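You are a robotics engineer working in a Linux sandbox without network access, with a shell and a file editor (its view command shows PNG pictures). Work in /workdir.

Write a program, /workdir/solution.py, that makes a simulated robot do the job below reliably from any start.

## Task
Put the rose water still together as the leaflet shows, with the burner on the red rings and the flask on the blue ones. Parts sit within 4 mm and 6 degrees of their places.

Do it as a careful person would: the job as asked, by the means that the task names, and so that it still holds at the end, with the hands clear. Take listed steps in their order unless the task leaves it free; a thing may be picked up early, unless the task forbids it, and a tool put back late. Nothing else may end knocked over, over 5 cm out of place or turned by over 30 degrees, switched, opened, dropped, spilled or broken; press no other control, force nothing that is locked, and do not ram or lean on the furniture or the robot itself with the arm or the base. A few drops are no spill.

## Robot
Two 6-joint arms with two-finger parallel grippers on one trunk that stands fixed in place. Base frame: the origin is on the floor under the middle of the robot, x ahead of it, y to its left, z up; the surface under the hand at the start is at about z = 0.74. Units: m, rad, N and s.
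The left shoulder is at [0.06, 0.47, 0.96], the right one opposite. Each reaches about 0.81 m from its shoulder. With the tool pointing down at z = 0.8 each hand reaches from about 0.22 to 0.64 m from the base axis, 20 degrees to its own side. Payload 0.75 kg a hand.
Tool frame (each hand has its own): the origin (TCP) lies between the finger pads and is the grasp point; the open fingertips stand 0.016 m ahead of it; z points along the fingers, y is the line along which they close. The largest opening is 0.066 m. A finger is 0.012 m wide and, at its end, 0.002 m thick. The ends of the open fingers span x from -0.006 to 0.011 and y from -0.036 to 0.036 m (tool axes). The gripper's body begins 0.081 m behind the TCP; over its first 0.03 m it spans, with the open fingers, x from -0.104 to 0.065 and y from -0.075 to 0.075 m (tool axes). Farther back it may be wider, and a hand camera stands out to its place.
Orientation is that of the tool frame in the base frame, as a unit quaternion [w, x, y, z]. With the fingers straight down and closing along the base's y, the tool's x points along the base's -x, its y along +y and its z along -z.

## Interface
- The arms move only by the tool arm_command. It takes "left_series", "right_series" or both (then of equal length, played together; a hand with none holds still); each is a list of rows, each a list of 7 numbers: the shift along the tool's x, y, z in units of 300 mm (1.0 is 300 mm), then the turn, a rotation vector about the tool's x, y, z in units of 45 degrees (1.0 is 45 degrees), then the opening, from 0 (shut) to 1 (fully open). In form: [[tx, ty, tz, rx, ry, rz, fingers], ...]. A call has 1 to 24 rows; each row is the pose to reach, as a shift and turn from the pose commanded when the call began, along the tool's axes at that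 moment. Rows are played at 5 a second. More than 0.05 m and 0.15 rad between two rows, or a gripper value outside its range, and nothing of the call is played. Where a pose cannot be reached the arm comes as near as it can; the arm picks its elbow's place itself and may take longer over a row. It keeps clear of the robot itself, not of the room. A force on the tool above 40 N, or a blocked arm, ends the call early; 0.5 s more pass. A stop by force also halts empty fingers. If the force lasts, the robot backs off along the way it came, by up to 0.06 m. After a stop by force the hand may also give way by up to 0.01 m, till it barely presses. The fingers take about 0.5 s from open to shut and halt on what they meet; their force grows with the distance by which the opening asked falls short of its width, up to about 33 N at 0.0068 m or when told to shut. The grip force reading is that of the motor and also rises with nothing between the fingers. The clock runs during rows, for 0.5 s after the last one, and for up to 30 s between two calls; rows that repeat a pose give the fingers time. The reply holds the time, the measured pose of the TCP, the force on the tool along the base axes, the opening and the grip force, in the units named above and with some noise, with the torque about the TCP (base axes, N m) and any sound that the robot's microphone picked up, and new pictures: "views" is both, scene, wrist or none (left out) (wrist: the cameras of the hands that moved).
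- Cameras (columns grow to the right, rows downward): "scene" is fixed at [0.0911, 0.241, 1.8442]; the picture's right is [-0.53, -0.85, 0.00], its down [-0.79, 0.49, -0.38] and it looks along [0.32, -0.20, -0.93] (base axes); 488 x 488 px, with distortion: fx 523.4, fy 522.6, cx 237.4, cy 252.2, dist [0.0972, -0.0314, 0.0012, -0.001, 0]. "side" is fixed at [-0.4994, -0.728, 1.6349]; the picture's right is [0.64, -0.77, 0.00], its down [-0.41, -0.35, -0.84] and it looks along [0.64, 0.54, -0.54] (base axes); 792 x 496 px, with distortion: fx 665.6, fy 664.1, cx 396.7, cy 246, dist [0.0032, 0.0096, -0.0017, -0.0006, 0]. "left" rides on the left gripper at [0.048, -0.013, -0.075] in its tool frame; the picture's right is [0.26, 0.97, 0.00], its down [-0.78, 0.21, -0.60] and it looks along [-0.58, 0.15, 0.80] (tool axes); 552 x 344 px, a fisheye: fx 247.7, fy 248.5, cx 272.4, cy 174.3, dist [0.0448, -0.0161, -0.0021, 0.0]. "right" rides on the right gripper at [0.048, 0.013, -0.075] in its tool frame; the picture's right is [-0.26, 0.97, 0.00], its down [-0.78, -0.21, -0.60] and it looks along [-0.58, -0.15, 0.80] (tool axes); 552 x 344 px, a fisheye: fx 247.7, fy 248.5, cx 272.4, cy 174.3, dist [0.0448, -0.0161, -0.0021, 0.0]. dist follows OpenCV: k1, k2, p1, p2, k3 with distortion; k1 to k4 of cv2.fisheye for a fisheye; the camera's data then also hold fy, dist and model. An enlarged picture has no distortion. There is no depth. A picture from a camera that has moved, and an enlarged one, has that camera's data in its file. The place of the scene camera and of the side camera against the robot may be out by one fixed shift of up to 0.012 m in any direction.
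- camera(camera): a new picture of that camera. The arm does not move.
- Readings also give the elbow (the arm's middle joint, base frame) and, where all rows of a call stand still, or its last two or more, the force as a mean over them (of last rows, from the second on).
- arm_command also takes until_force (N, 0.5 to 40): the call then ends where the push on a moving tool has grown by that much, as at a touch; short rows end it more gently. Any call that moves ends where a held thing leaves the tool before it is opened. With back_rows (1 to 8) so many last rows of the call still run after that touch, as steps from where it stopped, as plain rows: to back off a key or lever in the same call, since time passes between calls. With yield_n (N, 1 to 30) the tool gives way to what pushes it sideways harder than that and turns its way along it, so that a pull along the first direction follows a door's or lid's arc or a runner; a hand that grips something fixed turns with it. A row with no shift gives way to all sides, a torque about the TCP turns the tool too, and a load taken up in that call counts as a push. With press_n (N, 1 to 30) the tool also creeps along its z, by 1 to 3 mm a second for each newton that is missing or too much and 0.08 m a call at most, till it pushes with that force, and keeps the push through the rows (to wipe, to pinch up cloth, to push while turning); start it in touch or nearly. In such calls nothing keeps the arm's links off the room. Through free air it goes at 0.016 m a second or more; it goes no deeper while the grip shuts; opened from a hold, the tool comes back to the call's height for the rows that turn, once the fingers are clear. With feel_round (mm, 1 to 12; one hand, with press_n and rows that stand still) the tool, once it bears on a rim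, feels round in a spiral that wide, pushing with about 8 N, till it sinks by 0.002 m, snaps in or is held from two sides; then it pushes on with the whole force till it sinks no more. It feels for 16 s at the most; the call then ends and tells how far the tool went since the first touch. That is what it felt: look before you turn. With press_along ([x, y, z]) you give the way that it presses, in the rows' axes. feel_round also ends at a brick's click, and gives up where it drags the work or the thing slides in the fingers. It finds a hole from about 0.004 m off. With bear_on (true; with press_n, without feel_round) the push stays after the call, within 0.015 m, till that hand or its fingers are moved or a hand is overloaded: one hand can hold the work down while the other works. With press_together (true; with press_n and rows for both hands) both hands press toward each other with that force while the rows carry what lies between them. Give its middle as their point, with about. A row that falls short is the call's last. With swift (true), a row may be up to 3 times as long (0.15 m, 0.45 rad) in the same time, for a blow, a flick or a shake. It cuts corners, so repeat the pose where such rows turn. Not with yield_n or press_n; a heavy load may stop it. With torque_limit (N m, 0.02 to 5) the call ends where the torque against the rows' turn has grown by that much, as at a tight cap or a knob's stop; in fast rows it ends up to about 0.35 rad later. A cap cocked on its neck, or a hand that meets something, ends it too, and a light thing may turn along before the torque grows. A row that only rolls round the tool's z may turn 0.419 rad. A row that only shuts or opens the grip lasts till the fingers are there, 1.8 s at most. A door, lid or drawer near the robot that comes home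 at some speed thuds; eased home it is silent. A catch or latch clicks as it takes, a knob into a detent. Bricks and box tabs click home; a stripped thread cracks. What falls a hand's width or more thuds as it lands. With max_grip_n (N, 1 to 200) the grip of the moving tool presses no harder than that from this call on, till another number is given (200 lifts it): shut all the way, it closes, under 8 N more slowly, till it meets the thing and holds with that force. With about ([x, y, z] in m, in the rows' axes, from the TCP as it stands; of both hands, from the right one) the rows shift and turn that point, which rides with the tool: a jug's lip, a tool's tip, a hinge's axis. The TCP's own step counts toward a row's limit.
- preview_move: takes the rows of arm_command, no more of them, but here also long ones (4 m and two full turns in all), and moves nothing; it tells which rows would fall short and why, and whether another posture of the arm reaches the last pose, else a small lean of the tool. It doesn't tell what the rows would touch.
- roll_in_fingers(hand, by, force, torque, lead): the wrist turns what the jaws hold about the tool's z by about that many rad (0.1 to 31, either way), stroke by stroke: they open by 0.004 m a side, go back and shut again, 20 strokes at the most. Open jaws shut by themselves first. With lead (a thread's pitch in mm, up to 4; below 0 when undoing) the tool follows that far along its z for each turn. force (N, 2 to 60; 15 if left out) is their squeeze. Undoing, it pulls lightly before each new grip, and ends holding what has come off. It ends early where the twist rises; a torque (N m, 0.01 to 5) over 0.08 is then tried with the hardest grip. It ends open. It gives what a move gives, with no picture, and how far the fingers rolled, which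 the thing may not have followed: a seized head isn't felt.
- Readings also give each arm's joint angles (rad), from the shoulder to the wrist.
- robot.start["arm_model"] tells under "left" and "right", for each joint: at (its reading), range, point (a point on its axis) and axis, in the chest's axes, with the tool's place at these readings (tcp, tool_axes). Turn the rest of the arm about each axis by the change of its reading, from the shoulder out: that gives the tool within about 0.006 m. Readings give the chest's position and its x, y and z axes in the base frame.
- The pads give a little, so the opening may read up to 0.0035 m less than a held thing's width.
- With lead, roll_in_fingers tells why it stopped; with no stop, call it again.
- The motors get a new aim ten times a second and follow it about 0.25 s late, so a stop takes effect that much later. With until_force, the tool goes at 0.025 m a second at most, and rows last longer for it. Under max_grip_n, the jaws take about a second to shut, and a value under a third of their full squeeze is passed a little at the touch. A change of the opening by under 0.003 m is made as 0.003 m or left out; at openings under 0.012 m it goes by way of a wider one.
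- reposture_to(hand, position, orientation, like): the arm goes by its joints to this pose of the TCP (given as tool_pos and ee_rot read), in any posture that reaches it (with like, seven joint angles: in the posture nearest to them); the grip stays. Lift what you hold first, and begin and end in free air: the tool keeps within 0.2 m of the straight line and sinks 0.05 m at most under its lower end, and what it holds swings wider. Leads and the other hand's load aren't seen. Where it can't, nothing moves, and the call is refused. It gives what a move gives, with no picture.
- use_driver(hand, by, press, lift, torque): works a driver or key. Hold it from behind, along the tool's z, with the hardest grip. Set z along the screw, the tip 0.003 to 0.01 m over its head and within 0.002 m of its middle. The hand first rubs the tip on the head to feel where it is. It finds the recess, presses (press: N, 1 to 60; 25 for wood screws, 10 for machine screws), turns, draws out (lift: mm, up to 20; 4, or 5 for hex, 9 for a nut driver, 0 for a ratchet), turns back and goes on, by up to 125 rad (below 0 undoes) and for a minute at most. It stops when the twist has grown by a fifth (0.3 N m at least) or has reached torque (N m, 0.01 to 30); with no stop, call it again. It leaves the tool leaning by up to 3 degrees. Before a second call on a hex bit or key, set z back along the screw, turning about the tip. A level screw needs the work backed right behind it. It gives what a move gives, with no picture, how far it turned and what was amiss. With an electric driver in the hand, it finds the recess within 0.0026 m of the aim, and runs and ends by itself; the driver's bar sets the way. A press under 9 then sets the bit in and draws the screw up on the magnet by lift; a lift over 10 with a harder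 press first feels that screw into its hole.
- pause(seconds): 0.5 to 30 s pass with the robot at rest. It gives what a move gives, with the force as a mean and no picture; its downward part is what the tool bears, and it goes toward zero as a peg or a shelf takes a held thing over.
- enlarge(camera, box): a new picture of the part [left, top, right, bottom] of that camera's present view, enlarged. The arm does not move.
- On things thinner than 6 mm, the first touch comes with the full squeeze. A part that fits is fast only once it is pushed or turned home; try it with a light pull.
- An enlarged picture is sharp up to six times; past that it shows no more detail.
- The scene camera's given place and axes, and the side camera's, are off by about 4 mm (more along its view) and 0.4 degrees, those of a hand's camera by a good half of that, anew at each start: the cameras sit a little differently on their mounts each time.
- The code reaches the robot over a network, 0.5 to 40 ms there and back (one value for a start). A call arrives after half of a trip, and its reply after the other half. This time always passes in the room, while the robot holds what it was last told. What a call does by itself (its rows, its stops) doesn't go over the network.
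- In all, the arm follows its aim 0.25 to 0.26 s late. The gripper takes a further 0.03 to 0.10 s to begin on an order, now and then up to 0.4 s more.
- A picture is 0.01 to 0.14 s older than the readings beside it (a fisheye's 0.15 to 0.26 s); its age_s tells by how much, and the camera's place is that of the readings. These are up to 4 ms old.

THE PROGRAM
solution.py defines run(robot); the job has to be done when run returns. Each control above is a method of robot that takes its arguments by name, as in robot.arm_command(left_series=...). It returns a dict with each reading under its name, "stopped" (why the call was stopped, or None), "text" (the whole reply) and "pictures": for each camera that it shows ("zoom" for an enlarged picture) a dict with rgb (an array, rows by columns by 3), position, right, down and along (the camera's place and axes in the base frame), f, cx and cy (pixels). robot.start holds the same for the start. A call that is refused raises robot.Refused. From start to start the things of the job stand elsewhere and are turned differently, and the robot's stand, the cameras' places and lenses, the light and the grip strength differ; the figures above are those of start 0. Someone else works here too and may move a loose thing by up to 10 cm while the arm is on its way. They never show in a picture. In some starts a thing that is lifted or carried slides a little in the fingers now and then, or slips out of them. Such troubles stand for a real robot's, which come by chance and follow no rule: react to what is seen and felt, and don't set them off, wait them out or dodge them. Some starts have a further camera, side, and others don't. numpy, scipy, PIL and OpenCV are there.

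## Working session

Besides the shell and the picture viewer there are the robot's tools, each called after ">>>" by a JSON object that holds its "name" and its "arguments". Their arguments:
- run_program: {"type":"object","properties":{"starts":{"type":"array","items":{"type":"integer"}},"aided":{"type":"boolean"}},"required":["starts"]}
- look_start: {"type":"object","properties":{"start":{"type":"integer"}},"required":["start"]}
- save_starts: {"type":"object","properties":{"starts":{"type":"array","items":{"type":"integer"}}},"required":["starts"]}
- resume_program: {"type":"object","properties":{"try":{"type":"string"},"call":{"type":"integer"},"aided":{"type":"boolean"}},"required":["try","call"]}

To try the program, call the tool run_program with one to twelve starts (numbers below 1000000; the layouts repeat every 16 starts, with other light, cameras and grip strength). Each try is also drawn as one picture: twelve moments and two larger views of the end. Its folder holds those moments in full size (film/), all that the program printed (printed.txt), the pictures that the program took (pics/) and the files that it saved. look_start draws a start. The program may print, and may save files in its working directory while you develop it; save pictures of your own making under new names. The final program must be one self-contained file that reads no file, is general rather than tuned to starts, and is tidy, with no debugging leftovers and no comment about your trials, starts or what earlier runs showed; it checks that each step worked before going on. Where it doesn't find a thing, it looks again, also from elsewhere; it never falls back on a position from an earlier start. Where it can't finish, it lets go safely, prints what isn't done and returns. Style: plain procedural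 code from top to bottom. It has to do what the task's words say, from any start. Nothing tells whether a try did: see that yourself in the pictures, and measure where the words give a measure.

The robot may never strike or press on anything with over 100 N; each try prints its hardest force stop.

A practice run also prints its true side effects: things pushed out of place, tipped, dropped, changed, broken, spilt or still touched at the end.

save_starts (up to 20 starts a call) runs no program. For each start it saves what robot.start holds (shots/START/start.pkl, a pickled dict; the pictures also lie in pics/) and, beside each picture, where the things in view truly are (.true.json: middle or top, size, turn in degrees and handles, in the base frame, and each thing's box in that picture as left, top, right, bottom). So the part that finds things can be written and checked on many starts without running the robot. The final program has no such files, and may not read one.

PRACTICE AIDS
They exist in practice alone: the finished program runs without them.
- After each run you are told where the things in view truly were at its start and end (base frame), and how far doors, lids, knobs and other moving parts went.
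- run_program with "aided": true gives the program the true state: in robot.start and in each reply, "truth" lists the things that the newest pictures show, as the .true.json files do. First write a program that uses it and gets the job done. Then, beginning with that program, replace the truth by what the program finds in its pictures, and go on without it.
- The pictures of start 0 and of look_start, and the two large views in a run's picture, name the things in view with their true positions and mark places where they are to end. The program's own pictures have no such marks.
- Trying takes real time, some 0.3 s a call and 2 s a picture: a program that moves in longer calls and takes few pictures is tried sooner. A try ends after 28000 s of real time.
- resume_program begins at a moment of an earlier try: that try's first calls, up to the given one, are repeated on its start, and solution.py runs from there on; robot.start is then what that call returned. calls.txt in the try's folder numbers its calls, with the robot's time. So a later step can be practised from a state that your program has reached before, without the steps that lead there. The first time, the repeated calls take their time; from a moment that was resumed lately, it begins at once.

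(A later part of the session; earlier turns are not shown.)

```bash
cd /workdir && wc -l src/*.py && cat build.sh && cat src/00_head.py src/10_solid.py src/15_dist.py
```

```text
   98 src/00_head.py
  135 src/10_solid.py
   22 src/15_dist.py
   53 src/20_tables.py
   57 src/21_shapes.py
   50 src/22_job.py
   67 src/25_arm.py
  145 src/27_world.py
  211 src/30_vision.py
   79 src/35_space.py
  100 src/40_motion.py
   80 src/45_look.py
  210 src/50_survey.py
  106 src/60_plan.py
  105 src/70_work.py
 1518 total
#!/bin/sh
cd /workdir; cat src/*.py "$@" > solution.py; python -m py_compile solution.py
"""Puts the rose water still together in the order of its leaflet.

Every part has a shape model.  The models' edges are fitted to the pictures, and one Kalman
filter keeps the poses of the parts, the cameras and the hands.  Each part is then picked,
lined up over its seat by sight, set down and checked before the next one is begun.
Lengths are in metres, except in the shape tables, which are in millimetres.
"""
import functools

import cv2
import numpy as np
from scipy.linalg import block_diag
from scipy.spatial import ConvexHull
from scipy.spatial.transform import Rotation

MM = 0.001
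DEG = np.pi / 180
UP = np.array([0.0, 0.0, 1.0])
TABLE = 0.74
HANDS = ("left", "right")


# ---------------------------------------------------------------- poses (4 x 4 matrices)

def norm(v):
    return np.sqrt(np.sum(np.square(v), axis=-1))


def unit(v):
    return v / np.maximum(norm(v), 1e-12)[..., None]


def turn(vector):
    return cv2.Rodrigues(np.asarray(vector, float))[0]


def turn_vector(rotation):
    return Rotation.from_matrix(rotation).as_rotvec()


def about(axis, angle):
    """Rotation matrices about the x (0), y (1) or z (2) axis, for one angle or many."""
    i, j = (axis + 1) % 3, (axis + 2) % 3
    out = np.zeros(np.shape(angle) + (3, 3))
    out[..., axis, axis] = 1
    out[..., i, i] = out[..., j, j] = np.cos(angle)
    out[..., j, i] = np.sin(angle)
    out[..., i, j] = -out[..., j, i]
    return out


def angle_between(a, b):
    return np.arccos(np.clip(np.sum(a * b, axis=-1), -1, 1))


def swing(a, b):
    """The shortest rotation that takes the direction a to the direction b."""
    return turn(unit(np.cross(a, b) + [1e-10, 0, 0]) * angle_between(a, b))


def wrap(angle):
    return (angle + np.pi) % (2 * np.pi) - np.pi


def pose(position=(0, 0, 0), rotation=np.eye(3)):
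    many = np.broadcast_shapes(np.shape(position)[:-1], np.shape(rotation)[:-2])
    out = np.zeros(many + (4, 4))
    out[..., :3, :3], out[..., :3, 3], out[..., 3, 3] = rotation, position, 1
    return out


def inverse(t):
    back = np.swapaxes(t[..., :3, :3], -1, -2)
    return pose(-(back @ t[..., :3, 3:])[..., 0], back)


def apply(t, points):
    moved = points @ np.swapaxes(t[..., :3, :3], -1, -2)
    return moved + (t[..., None, :3, 3] if np.ndim(points) > 1 else t[..., :3, 3])


def shifted(t, shift):
    return pose(t[..., :3, 3] + shift, t[..., :3, :3])


def nudged(t, step):
    return pose(t[:3, 3] + step[:3], turn(step[3:]) @ t[:3, :3])


def difference(a, b):
    """The step for which nudged(b, step) is a."""
    return np.r_[a[:3, 3] - b[:3, 3], turn_vector(a[:3, :3] @ b[:3, :3].T)]


def heading(v):
    return np.arctan2(v[..., 1], v[..., 0])


# ---------------------------------------------------------------- solids and their edges
# A cone row is: foot (3), axis (3), length, foot radius, head radius, faces outward.
# A crease row is: point (3), tangent (3), the normals of its two faces (6), length, convex.

def lathe(profile, at=(0, 0, 0)):
    """A solid of revolution; the profile (radius, height) runs out, up, in and down."""
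    points, at = np.array(profile, float) * MM, np.array(at) * MM
    steps = np.roll(points, -1, axis=0) - points
    normals = unit(np.c_[steps[:, 1], -steps[:, 0]])
    cones, creases = [], []
    for i, ((r, z), (dr, dz)) in enumerate(zip(points, steps)):
        if r > 0 or dr > 0:
            axis = UP if dz >= 0 else -UP
            cones.append([*(at + z * UP), *axis, max(abs(dz), 1e-5), r, r + dr, dz > 1e-4])
        if r > 0:
            count = int(16 + 1700 * r)
            angles = (np.arange(count) + 0.37 * i) * 2 * np.pi / count
            out = np.c_[np.cos(angles), np.sin(angles), np.zeros(count)]
            faces = [out * n[0] + UP * n[1] for n in (normals[i - 1], normals[i])]
            facts = [2 * np.pi * r / count, normals[i - 1] @ steps[i] < 0]
            creases.append(np.hstack([at + r * out + z * UP, np.cross(UP, out), *faces,
                                      np.tile(facts, (count, 1))]))
    return {"cones": cones, "creases": creases, "lathes": [(at, points)]}


def tube(path, radius):
    path, r = np.array(path, float) * MM, radius * MM
    cones = [[*a, *unit(b - a), norm(b - a), r, r, 1] for a, b in zip(path, path[1:])]
    return {"cones": cones, "rods": cones}


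def block(corners, spacing=8):
    """The convex hull of some corners."""
    hull = ConvexHull(np.array(corners, float) * MM)
    creases = []
    for i, neighbours in enumerate(hull.neighbors):
        for k, j in enumerate(neighbours):
            first, second = hull.equations[[i, j], :3]
            if j > i and first @ second < 0.999:
                a, b = hull.points[np.delete(hull.simplices[i], k)]
                count = int(norm(b - a) / (spacing * MM)) + 1
                along = (np.arange(count)[:, None] + 0.5) / count
                facts = np.r_[unit(b - a), first, second, norm(b - a) / count, 1]
                creases.append(np.hstack([a + along * (b - a), np.tile(facts, (count, 1))]))
    return {"creases": creases, "blocks": [np.unique(hull.equations.round(7), axis=0)]}


def box(xs, ys, zs):
    return block([(x, y, z) for x in xs for y in ys for z in zs])


def solid(*pieces):
    out = {key: [item for piece in pieces for item in piece.get(key, [])]
           for key in ("cones", "rods", "creases", "lathes", "blocks")}
    out["cones"], out["rods"] = (np.reshape(out[key], (-1, 10)) for key in ("cones", "rods"))
    out["creases"] = np.vstack(out["creases"] + [np.zeros((0, 14))])
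    points = [out["creases"][:, :3]]
    for cone in out["cones"][out["cones"][:, 9] > 0]:
        angles = np.linspace(0, 2 * np.pi, int(6 + 700 * cone[7]), endpoint=False)
        ring = about(2, angles)[:, :, 0] @ swing(UP, cone[3:6]).T
        points += [cone[:3] + part * cone[6] * cone[3:6] + ring * np.interp(part, (0, 1), cone[7:9])
                   for part in np.linspace(0, 1, int(cone[6] / (9 * MM)) + 2)]
    points = np.vstack(points)
    out["hull"] = points[ConvexHull(points).vertices]
    out["skin"] = points[np.unique(np.round(points / (9 * MM)), axis=0, return_index=True)[1]]
    out["middle"] = (points.min(axis=0) + points.max(axis=0)) / 2
    out["radius"] = norm(points - out["middle"]).max()
    return out


def hides(shape, points, eye):
    """Which of the points the solid hides from the eye (all in the solid's frame)."""
    hidden = np.zeros(len(points), bool)
    rays = eye - points
    along = np.clip(np.sum((shape["middle"] - points) * rays, axis=1) / norm(rays) ** 2, 0, 1)
    near = np.flatnonzero(norm(points + along[:, None] * rays - shape["middle"]) < shape["radius"])
    if not len(near):
        return hidden
    points, rays, cones = points[near], rays[near], shape["cones"]
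    if len(cones):
        foot, axis, length = cones[:, :3], cones[:, 3:6], cones[:, 6]
        slope = (cones[:, 8] - cones[:, 7]) / length
        z, dz = points @ axis.T - np.sum(foot * axis, axis=1), rays @ axis.T
        r, dr = cones[:, 7] + slope * z, slope * dz
        a = np.sum(rays * rays, axis=1)[:, None] - dz * dz - dr * dr + 1e-18
        b = np.sum(points * rays, axis=1)[:, None] - rays @ foot.T - z * dz - r * dr
        c = (np.sum(points * points, axis=1)[:, None] - 2 * points @ foot.T
             + np.sum(foot * foot, axis=1) - z * z - r * r)
        i, j = np.nonzero(b * b > a * c)
        a, b, c, z, dz = (m[i, j] for m in (a, b, c, z, dz))
        for sign in (-1, 1):
            t = (sign * np.sqrt(b * b - a * c) - b) / a
            height = z + t * dz
            hidden[near[i[(t > 0) & (t < 1) & (height >= 0) & (height <= length[j])]]] = True
    for planes in shape["blocks"]:
        rate = rays @ planes[:, :3].T + 1e-15
        t = -(points @ planes[:, :3].T + planes[:, 3]) / rate
        enters = np.where(rate < 0, t, 0).max(axis=1, initial=0)
        hidden[near] |= enters < np.where(rate > 0, t, 1).min(axis=1, initial=1)
    return hidden


def edges(shape, eye):
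    """Points, tangents and weights of the solid's edges that an eye in its frame can see."""
    rows = shape["creases"]
    first, second = rows[:, 6:9], rows[:, 9:12]
    front = [np.sum(n * (eye - rows[:, :3]), axis=1) > 0 for n in (first, second)]
    sharpness = np.clip(1.6 * (0.85 - np.sum(first * second, axis=1)), 0, 0.6)
    weight = np.where(front[0] & front[1], sharpness, (front[0] != front[1]) * rows[:, 13])
    keep = (weight > 0.1) & (rows[:, 12] > 0)
    found = [(rows[keep, :3], rows[keep, 3:6], unit(first[keep] + second[keep]),
              weight[keep] * np.minimum(rows[keep, 12], 3 * MM))]

    cones = shape["cones"][shape["cones"][:, 9] > 0]
    foot, axis, length, radius = cones[:, :3], cones[:, 3:6], cones[:, 6:7], cones[:, 7:8]
    flare = cones[:, 8:9] - radius
    height = np.sum((eye - foot) * axis, axis=1, keepdims=True)
    toward = eye - foot - height * axis
    cosine = (radius + height * flare / length) / np.maximum(norm(toward), 1e-9)[:, None]
    slant = np.hypot(length, flare)[:, 0]
    counts = np.ceil(slant / (2.5 * MM)).astype(int) * (np.abs(cosine[:, 0]) < 1)
    i = np.repeat(np.arange(len(cones)), counts)
    part = ((np.arange(len(i)) - (np.cumsum(counts) - counts)[i] + 0.5) / counts[i])[:, None]
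    toward = unit(toward[i])
    across = np.cross(axis[i], toward) * np.sqrt(1 - cosine[i] ** 2)
    for out in (toward * cosine[i] + across, toward * cosine[i] - across):
        line = axis[i] * length[i] + out * flare[i]
        found.append((foot[i] + out * radius[i] + part * line, unit(line),
                      unit(out * length[i] - axis[i] * flare[i]), slant[i] / counts[i]))

    points, tangents, normals, weights = (np.concatenate(column) for column in zip(*found))
    seen = ~hides(shape, points + 0.12 * MM * normals, eye)
    return points[seen], tangents[seen], weights[seen] / (2.5 * MM)


def distance(shape, points):
    """How far the points (in the solid's frame) lie outside the solid."""
    out = np.ones(len(points))
    for at, profile in shape["lathes"]:
        r = norm(points[:, :2] - at[:2])[:, None] - profile[:, 0]
        z = (points[:, 2] - at[2])[:, None] - profile[:, 1]
        dr, dz = (np.roll(profile, -1, axis=0) - profile).T
        part = np.clip((r * dr + z * dz) / (dr * dr + dz * dz), 0, 1)
        gap = np.sqrt(np.min((r - part * dr) ** 2 + (z - part * dz) ** 2, axis=1))
        inside = np.sum(((z < 0) != (z < dz)) & ((r * dz < z * dr) == (dz > 0)), axis=1) % 2
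        out = np.minimum(out, np.where(inside, -gap, gap))
    rods = shape["rods"]
    if len(rods):
        along = points @ rods[:, 3:6].T - np.sum(rods[:, :3] * rods[:, 3:6], axis=1)
        square = (norm(points)[:, None] ** 2 - 2 * points @ rods[:, :3].T + norm(rods[:, :3]) ** 2
                  - along ** 2 + (along - np.clip(along, 0, rods[:, 6])) ** 2)
        out = np.minimum(out, np.min(np.sqrt(np.abs(square)) - rods[:, 7], axis=1))
    for planes in shape["blocks"]:
        out = np.minimum(out, np.max(points @ planes[:, :3].T + planes[:, 3], axis=1))
    return out
```

```bash
cd /workdir && cat src/20_tables.py src/21_shapes.py src/22_job.py
```

```text
# ---------------------------------------------------------------- shapes (millimetres)

PROFILES = {
    "burner": [(0, 0), (22.1, 0), (23.8, 1.8), (23.8, 20.3), (23, 22), (9.9, 27.2), (9.9, 34.1),
               (7.5, 34.1), (7.2, 33.8), (7.2, 16.4), (0, 16.4)],
    "wick": [(0, 0), (4.2, 0), (6, 1.5), (6, 12.1), (10, 12.1), (10, 14.8), (6.9, 14.8),
             (6.9, 23.8), (2.9, 23.8), (2.9, 29.3), (2, 31.2), (0, 31.2)],
    "stove": [(39.5, 0), (41.9, 0), (41.9, 65.7), (39.5, 65.7)],
    "boiler": [(0, 0), (33.6, 0), (37.2, 2.4), (37.2, 7.2), (43.7, 7.2), (49.5, 18.9),
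               (50.2, 24.3), (46.4, 35.3), (42.1, 39.9), (27.9, 48.1), (27.9, 64.3), (26.6, 64.3),
               (25.7, 61.7), (25.7, 45.7), (44.6, 24.5), (33.7, 3.3), (0, 3.3)],
    "column": [(21.5, 0), (23.7, 0), (23.7, 9), (27.8, 9), (27.8, 52.9), (26.6, 52.9),
               (25.5, 50.4), (25.5, 11.7), (21.5, 11.7)],
    "basket": [(0, 0), (24.2, 0), (24.2, 28.1), (23.4, 28.1), (23.4, 22.2), (2.9, 22.2), (2.9, 43),
               (6.3, 43), (6.3, 52.4), (6, 53.5), (0, 53.5)],
    "dome": [(0, 0), (23.7, 0), (23.7, 8.7), (27.8, 8.7), (29.7, 16.7), (27.8, 25), (26.2, 27.9),
             (8.4, 43.9), (8.4, 57.8), (6.5, 57.8), (4.4, 54.2), (4.4, 42.2), (0, 42.2)],
    "flask": [(0, 0), (17.6, 0), (19.7, 1.3), (19.7, 30.8), (8.8, 39.3), (8.8, 50.2), (7.1, 50.2),
              (6.2, 49.1), (6.2, 35.2), (0, 35.2)],
    "funnel": [(3.3, 0), (4.8, 0), (4.8, 12.2), (9.2, 12.2), (9.2, 14.3), (19, 26), (19, 33.9),
               (17.7, 33.9), (17.7, 26.6), (3.3, 13.1)],
    "tripod foot": [(37.5, 0), (43, 0), (43, 4.8), (37.5, 4.8)],
    "tripod": [(31, 82.3), (43, 82.3), (43, 89.9), (33, 89.9), (31, 88.1)],
    "bucket": [(4.7, 0), (27.9, 0), (27.9, 6.6), (36.8, 6.6), (36.8, 67), (37.7, 69.8),
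               (37.7, 70.1), (35.2, 70.1), (35.2, 7.7), (7.4, 7.7), (4.7, 5.7)],
    "coil foot": [(0, 0), (2.3, 0), (3.7, 1.3), (3.7, 16.3), (12.5, 16.3), (12.5, 20.6),
                  (0, 20.6)],
    "coil": [(0, 79.7), (3.8, 79.7), (8, 83.1), (8, 102.2), (7.5, 102.2), (4.7, 98.9), (4.7, 86.9),
             (0, 86.9)],
    "thermometer": [(0, 0), (1.1, 0), (2.4, 1.7), (2.4, 16.4), (14.7, 16.4), (14.7, 27.9),
                    (0, 27.9)],
    "pipe": [(0, 36.9), (4.4, 36.9), (4.4, 46.2), (7.3, 46.2), (7.3, 49.7), (6.7, 49.7),
             (6.7, 85.9), (4.5, 85.9), (2.9, 82.2), (2.9, 68.7), (0, 68.7)],
    "pipe foot": [(0, 0), (4.2, 0), (4.2, 8.7), (7.3, 8.7), (7.3, 12.3), (0, 12.3)],
    "red inner": [(25.7, 16), (27.7, 16), (27.7, 21), (25.7, 21)],
    "red outer": [(42.9, 16), (46.7, 16), (46.7, 21), (42.9, 21)],
    "blue inner": [(21.8, 16), (23.9, 16), (23.9, 20.6), (21.8, 20.6)],
    "blue outer": [(44.9, 16), (47.3, 16), (47.3, 21.3), (44.9, 21.3)],
}
# The coil's helix: radius, the tube's radius, first and last angle (degrees), first and last height.
HELIX = (28.1, 3.1, -19.1, 1823, 26.3, 71.6)
# The pipe's bent tube: (x, z) of its corners.
NECK = [(-67.2, 56.5), (-21.5, 76), (54, 57), (63.7, 48.6), (67.1, 38.6), (67.1, 12)]
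MISC = (4.8, 40.1, 2.4, 23.8, 76.9, 138, 148, 67)
# The boards' wooden sockets: x, y, bore, radius, height.
SOCKETS = {
    "boiler board": [(15.4, -112.4, 6.4, 10.9, 23.6)],
    "cooler board": [(-26.4, -101.3, 6.7, 10.5, 25), (57, -101.7, 2.9, 8.9, 25.5),
                     (9.7, -6.3, 4.7, 13, 28.7), (-110.6, 111.3, 5.6, 8.8, 63.5),
                     (22.8, 111, 4.9, 8.8, 25.6)],
}
# A finger's blade, as slices (z, least x, most x, inner y, outer y) in the tool's axes.
BLADE = [(16, -1.9, 8.3, 0.1, 0.2), (-30, -17.2, 17.2, 3.8, 21.2)]


def turned(name, x=0):
    return lathe(PROFILES[name], (x, 0, 0))


def rounded(piece):
    """A block that takes up room but has no sharp edges to look for."""
    return {**piece, "creases": [rows * (np.arange(14) != 12) for rows in piece["creases"]]}


def finger(side):
    def part(slices):
        return block([(x, side * y, z) for z, low, high, *ys in slices
                      for x in (low, high) for y in ys], 2)
    blade = part(BLADE)
    blade["creases"] = [rows[rows[:, 2] > -24 * MM] for rows in blade["creases"]]
    return solid(blade, rounded(part([BLADE[1], (-80, -39, 24, 8, 30)])),
                 rounded(part([(-42, 0, 24, 6, 27), (-50, 0, 28, 7, 28), (-80, 0, 28, 8, 30)])))


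def shapes():
    out = {name: solid(turned(name)) for name in (
        "burner", "wick", "stove", "boiler", "column", "basket", "dome", "flask", "funnel",
        "bucket", "thermometer")}
    legs = [(MISC[1] * np.cos(a), MISC[1] * np.sin(a)) for a in np.array([90, 210, 330]) * DEG]
    out["tripod"] = solid(turned("tripod"), turned("tripod foot"),
                          *[tube([(x, y, 4), (x, y, 84)], MISC[2]) for x, y in legs])
    radius, thickness, first, last, low, high = HELIX
    helix = [(radius * np.cos(a * DEG), radius * np.sin(a * DEG), z)
             for a, z in np.linspace((first, low), (last, high), 83)]
    out["coil"] = solid(turned("coil"), turned("coil foot"),
                        tube([(0, 0, MISC[3]), *helix, (0, 0, MISC[4])], thickness))
    out["pipe"] = solid(turned("pipe", -MISC[7]), turned("pipe foot", MISC[7]),
                        tube([(x, 0, z) for x, z in NECK], MISC[0]))
    out["base"] = solid(rounded(box((-131, 126), (-62, 62), (0, 16))),
                        turned("red inner", -MISC[7]), turned("red outer", -MISC[7]),
                        turned("blue inner", MISC[7]), turned("blue outer", MISC[7]))
    for name, sockets in SOCKETS.items():
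        out[name] = solid(rounded(box((-140, 140), (-150, 150), (0, 9.5))),
                          box((-MISC[5], MISC[5]), (-MISC[6], MISC[6]), (8, 10)),
                          *[lathe([(bore, 10), (r, 10), (r, top), (bore, top)], (x, y, 0))
                            for x, y, bore, r, top in sockets])
    out["leaflet"] = solid(block([(x, y, z) for x in (-210, 210)
                                  for y, z in ((-96, 0), (96, 0), (0, 265))]))
    for hand in HANDS:
        out[hand] = solid(box((-38, 28), (-75, 75), (-105, -80)), box((-35, 35), (-40, 40), (-235, -105)),
                          box((-117, -38), (-24, 24), (-140, -92)))
        out[f"{hand} link 1"] = solid(box((-30, 85), (-45, 45), (0, 330)))
        out[f"{hand} link 2"] = solid(box((-28, 28), (-42, 42), (0, 320)))
        out.update({f"{hand} finger {side}": finger(side) for side in (-1, 1)})
    return out


SHAPES = shapes()


# ---------------------------------------------------------------- the job (millimetres)

# The leaflet's steps: the part, what it sits on, its place there (x, z), how far above that place
# it is clear of everything, and how far above it the tight fit begins.
STEPS = {
    "burner": ("base", -67, 16, 5, 5),
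    "wick": ("burner", 0, 22, 12, 12),
    "stove": ("base", -67, 16, 54, 5),
    "boiler": ("stove", 0, 58.5, 8, 8),
    "column": ("boiler", 0, 55.3, 9, 9),
    "basket": ("column", 0, 11.7, 41, 41),
    "dome": ("column", 0, 44.2, 22, 9),
    "flask": ("base", 67, 16, 5, 5),
    "funnel": ("flask", 0, 38, 12, 12),
    "tripod": ("base", 67, 16, 73, 5),
    "bucket": ("tripod", 0, 83.3, 7, 7),
    "coil": ("bucket", 0, -8, 78, 16),
    "pipe": ("dome", 67, 12, 9, 9),
    "thermometer": ("pipe", -67, 69.5, 16, 16),
}
# How many ways round a part may sit; those not named are round.
WAYS_ROUND = {"tripod": 3, "pipe": 1, "base": 1}

# Where each thing can be held: height on its axis, distance from the axis (0: across the part,
# else by its wall), width, how far the fingertips reach past that place, and a penalty.
GRIPS = {
    "burner": [(15, 0, 48, 6, 0), (32, 0, 20, 3.5, 2)],
    "wick": [(21, 0, 14, 4, 0), (6, 0, 12, 4, 2)],
    "stove": [(56, 40.7, 3, 9, 0), (10, 40.7, 3, 9, 1)],
    "boiler": [(59, 0, 56, 6, 0), (59, 26.8, 3, 6, 3)],
    "column": [(41, 0, 56, 8, 0), (28, 0, 56, 8, 0.5), (44, 26.7, 3, 8, 3)],
    "basket": [(48, 0, 13, 5, 0), (16, 0, 48, 7, 1)],
    "dome": [(52, 0, 17, 6, 0), (17, 0, 59, 6, 3)],
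    "flask": [(24, 0, 40, 7, 0), (46, 0, 18, 5, 0.3)],
    "funnel": [(30, 0, 38, 4, 0), (6, 0, 10, 4, 2)],
    "tripod": [(86, 37, 12, 5, 0), (2.5, 40.2, 6, 4, 2)],
    "bucket": [(60, 36, 3, 9, 0)],
    "coil": [(94, 0, 16, 7, 0)],
    "pipe": [(0, 0, 10, 6, 0), (-18, 0, 10, 6, 0.5), (18, 0, 10, 6, 1)],
    "thermometer": [(22, 0, 30, 4.5, 0)],
    "base": [(20.5, 0, 46, 2, 0)],
}
# The pipe is held across the long straight stretch of its tube.
GRIP_AXES = {"pipe": pose((4 * MM, 0, 69.6 * MM), about(1, 104 * DEG))}


class Trouble(Exception):
    """A step did not go as planned."""
```

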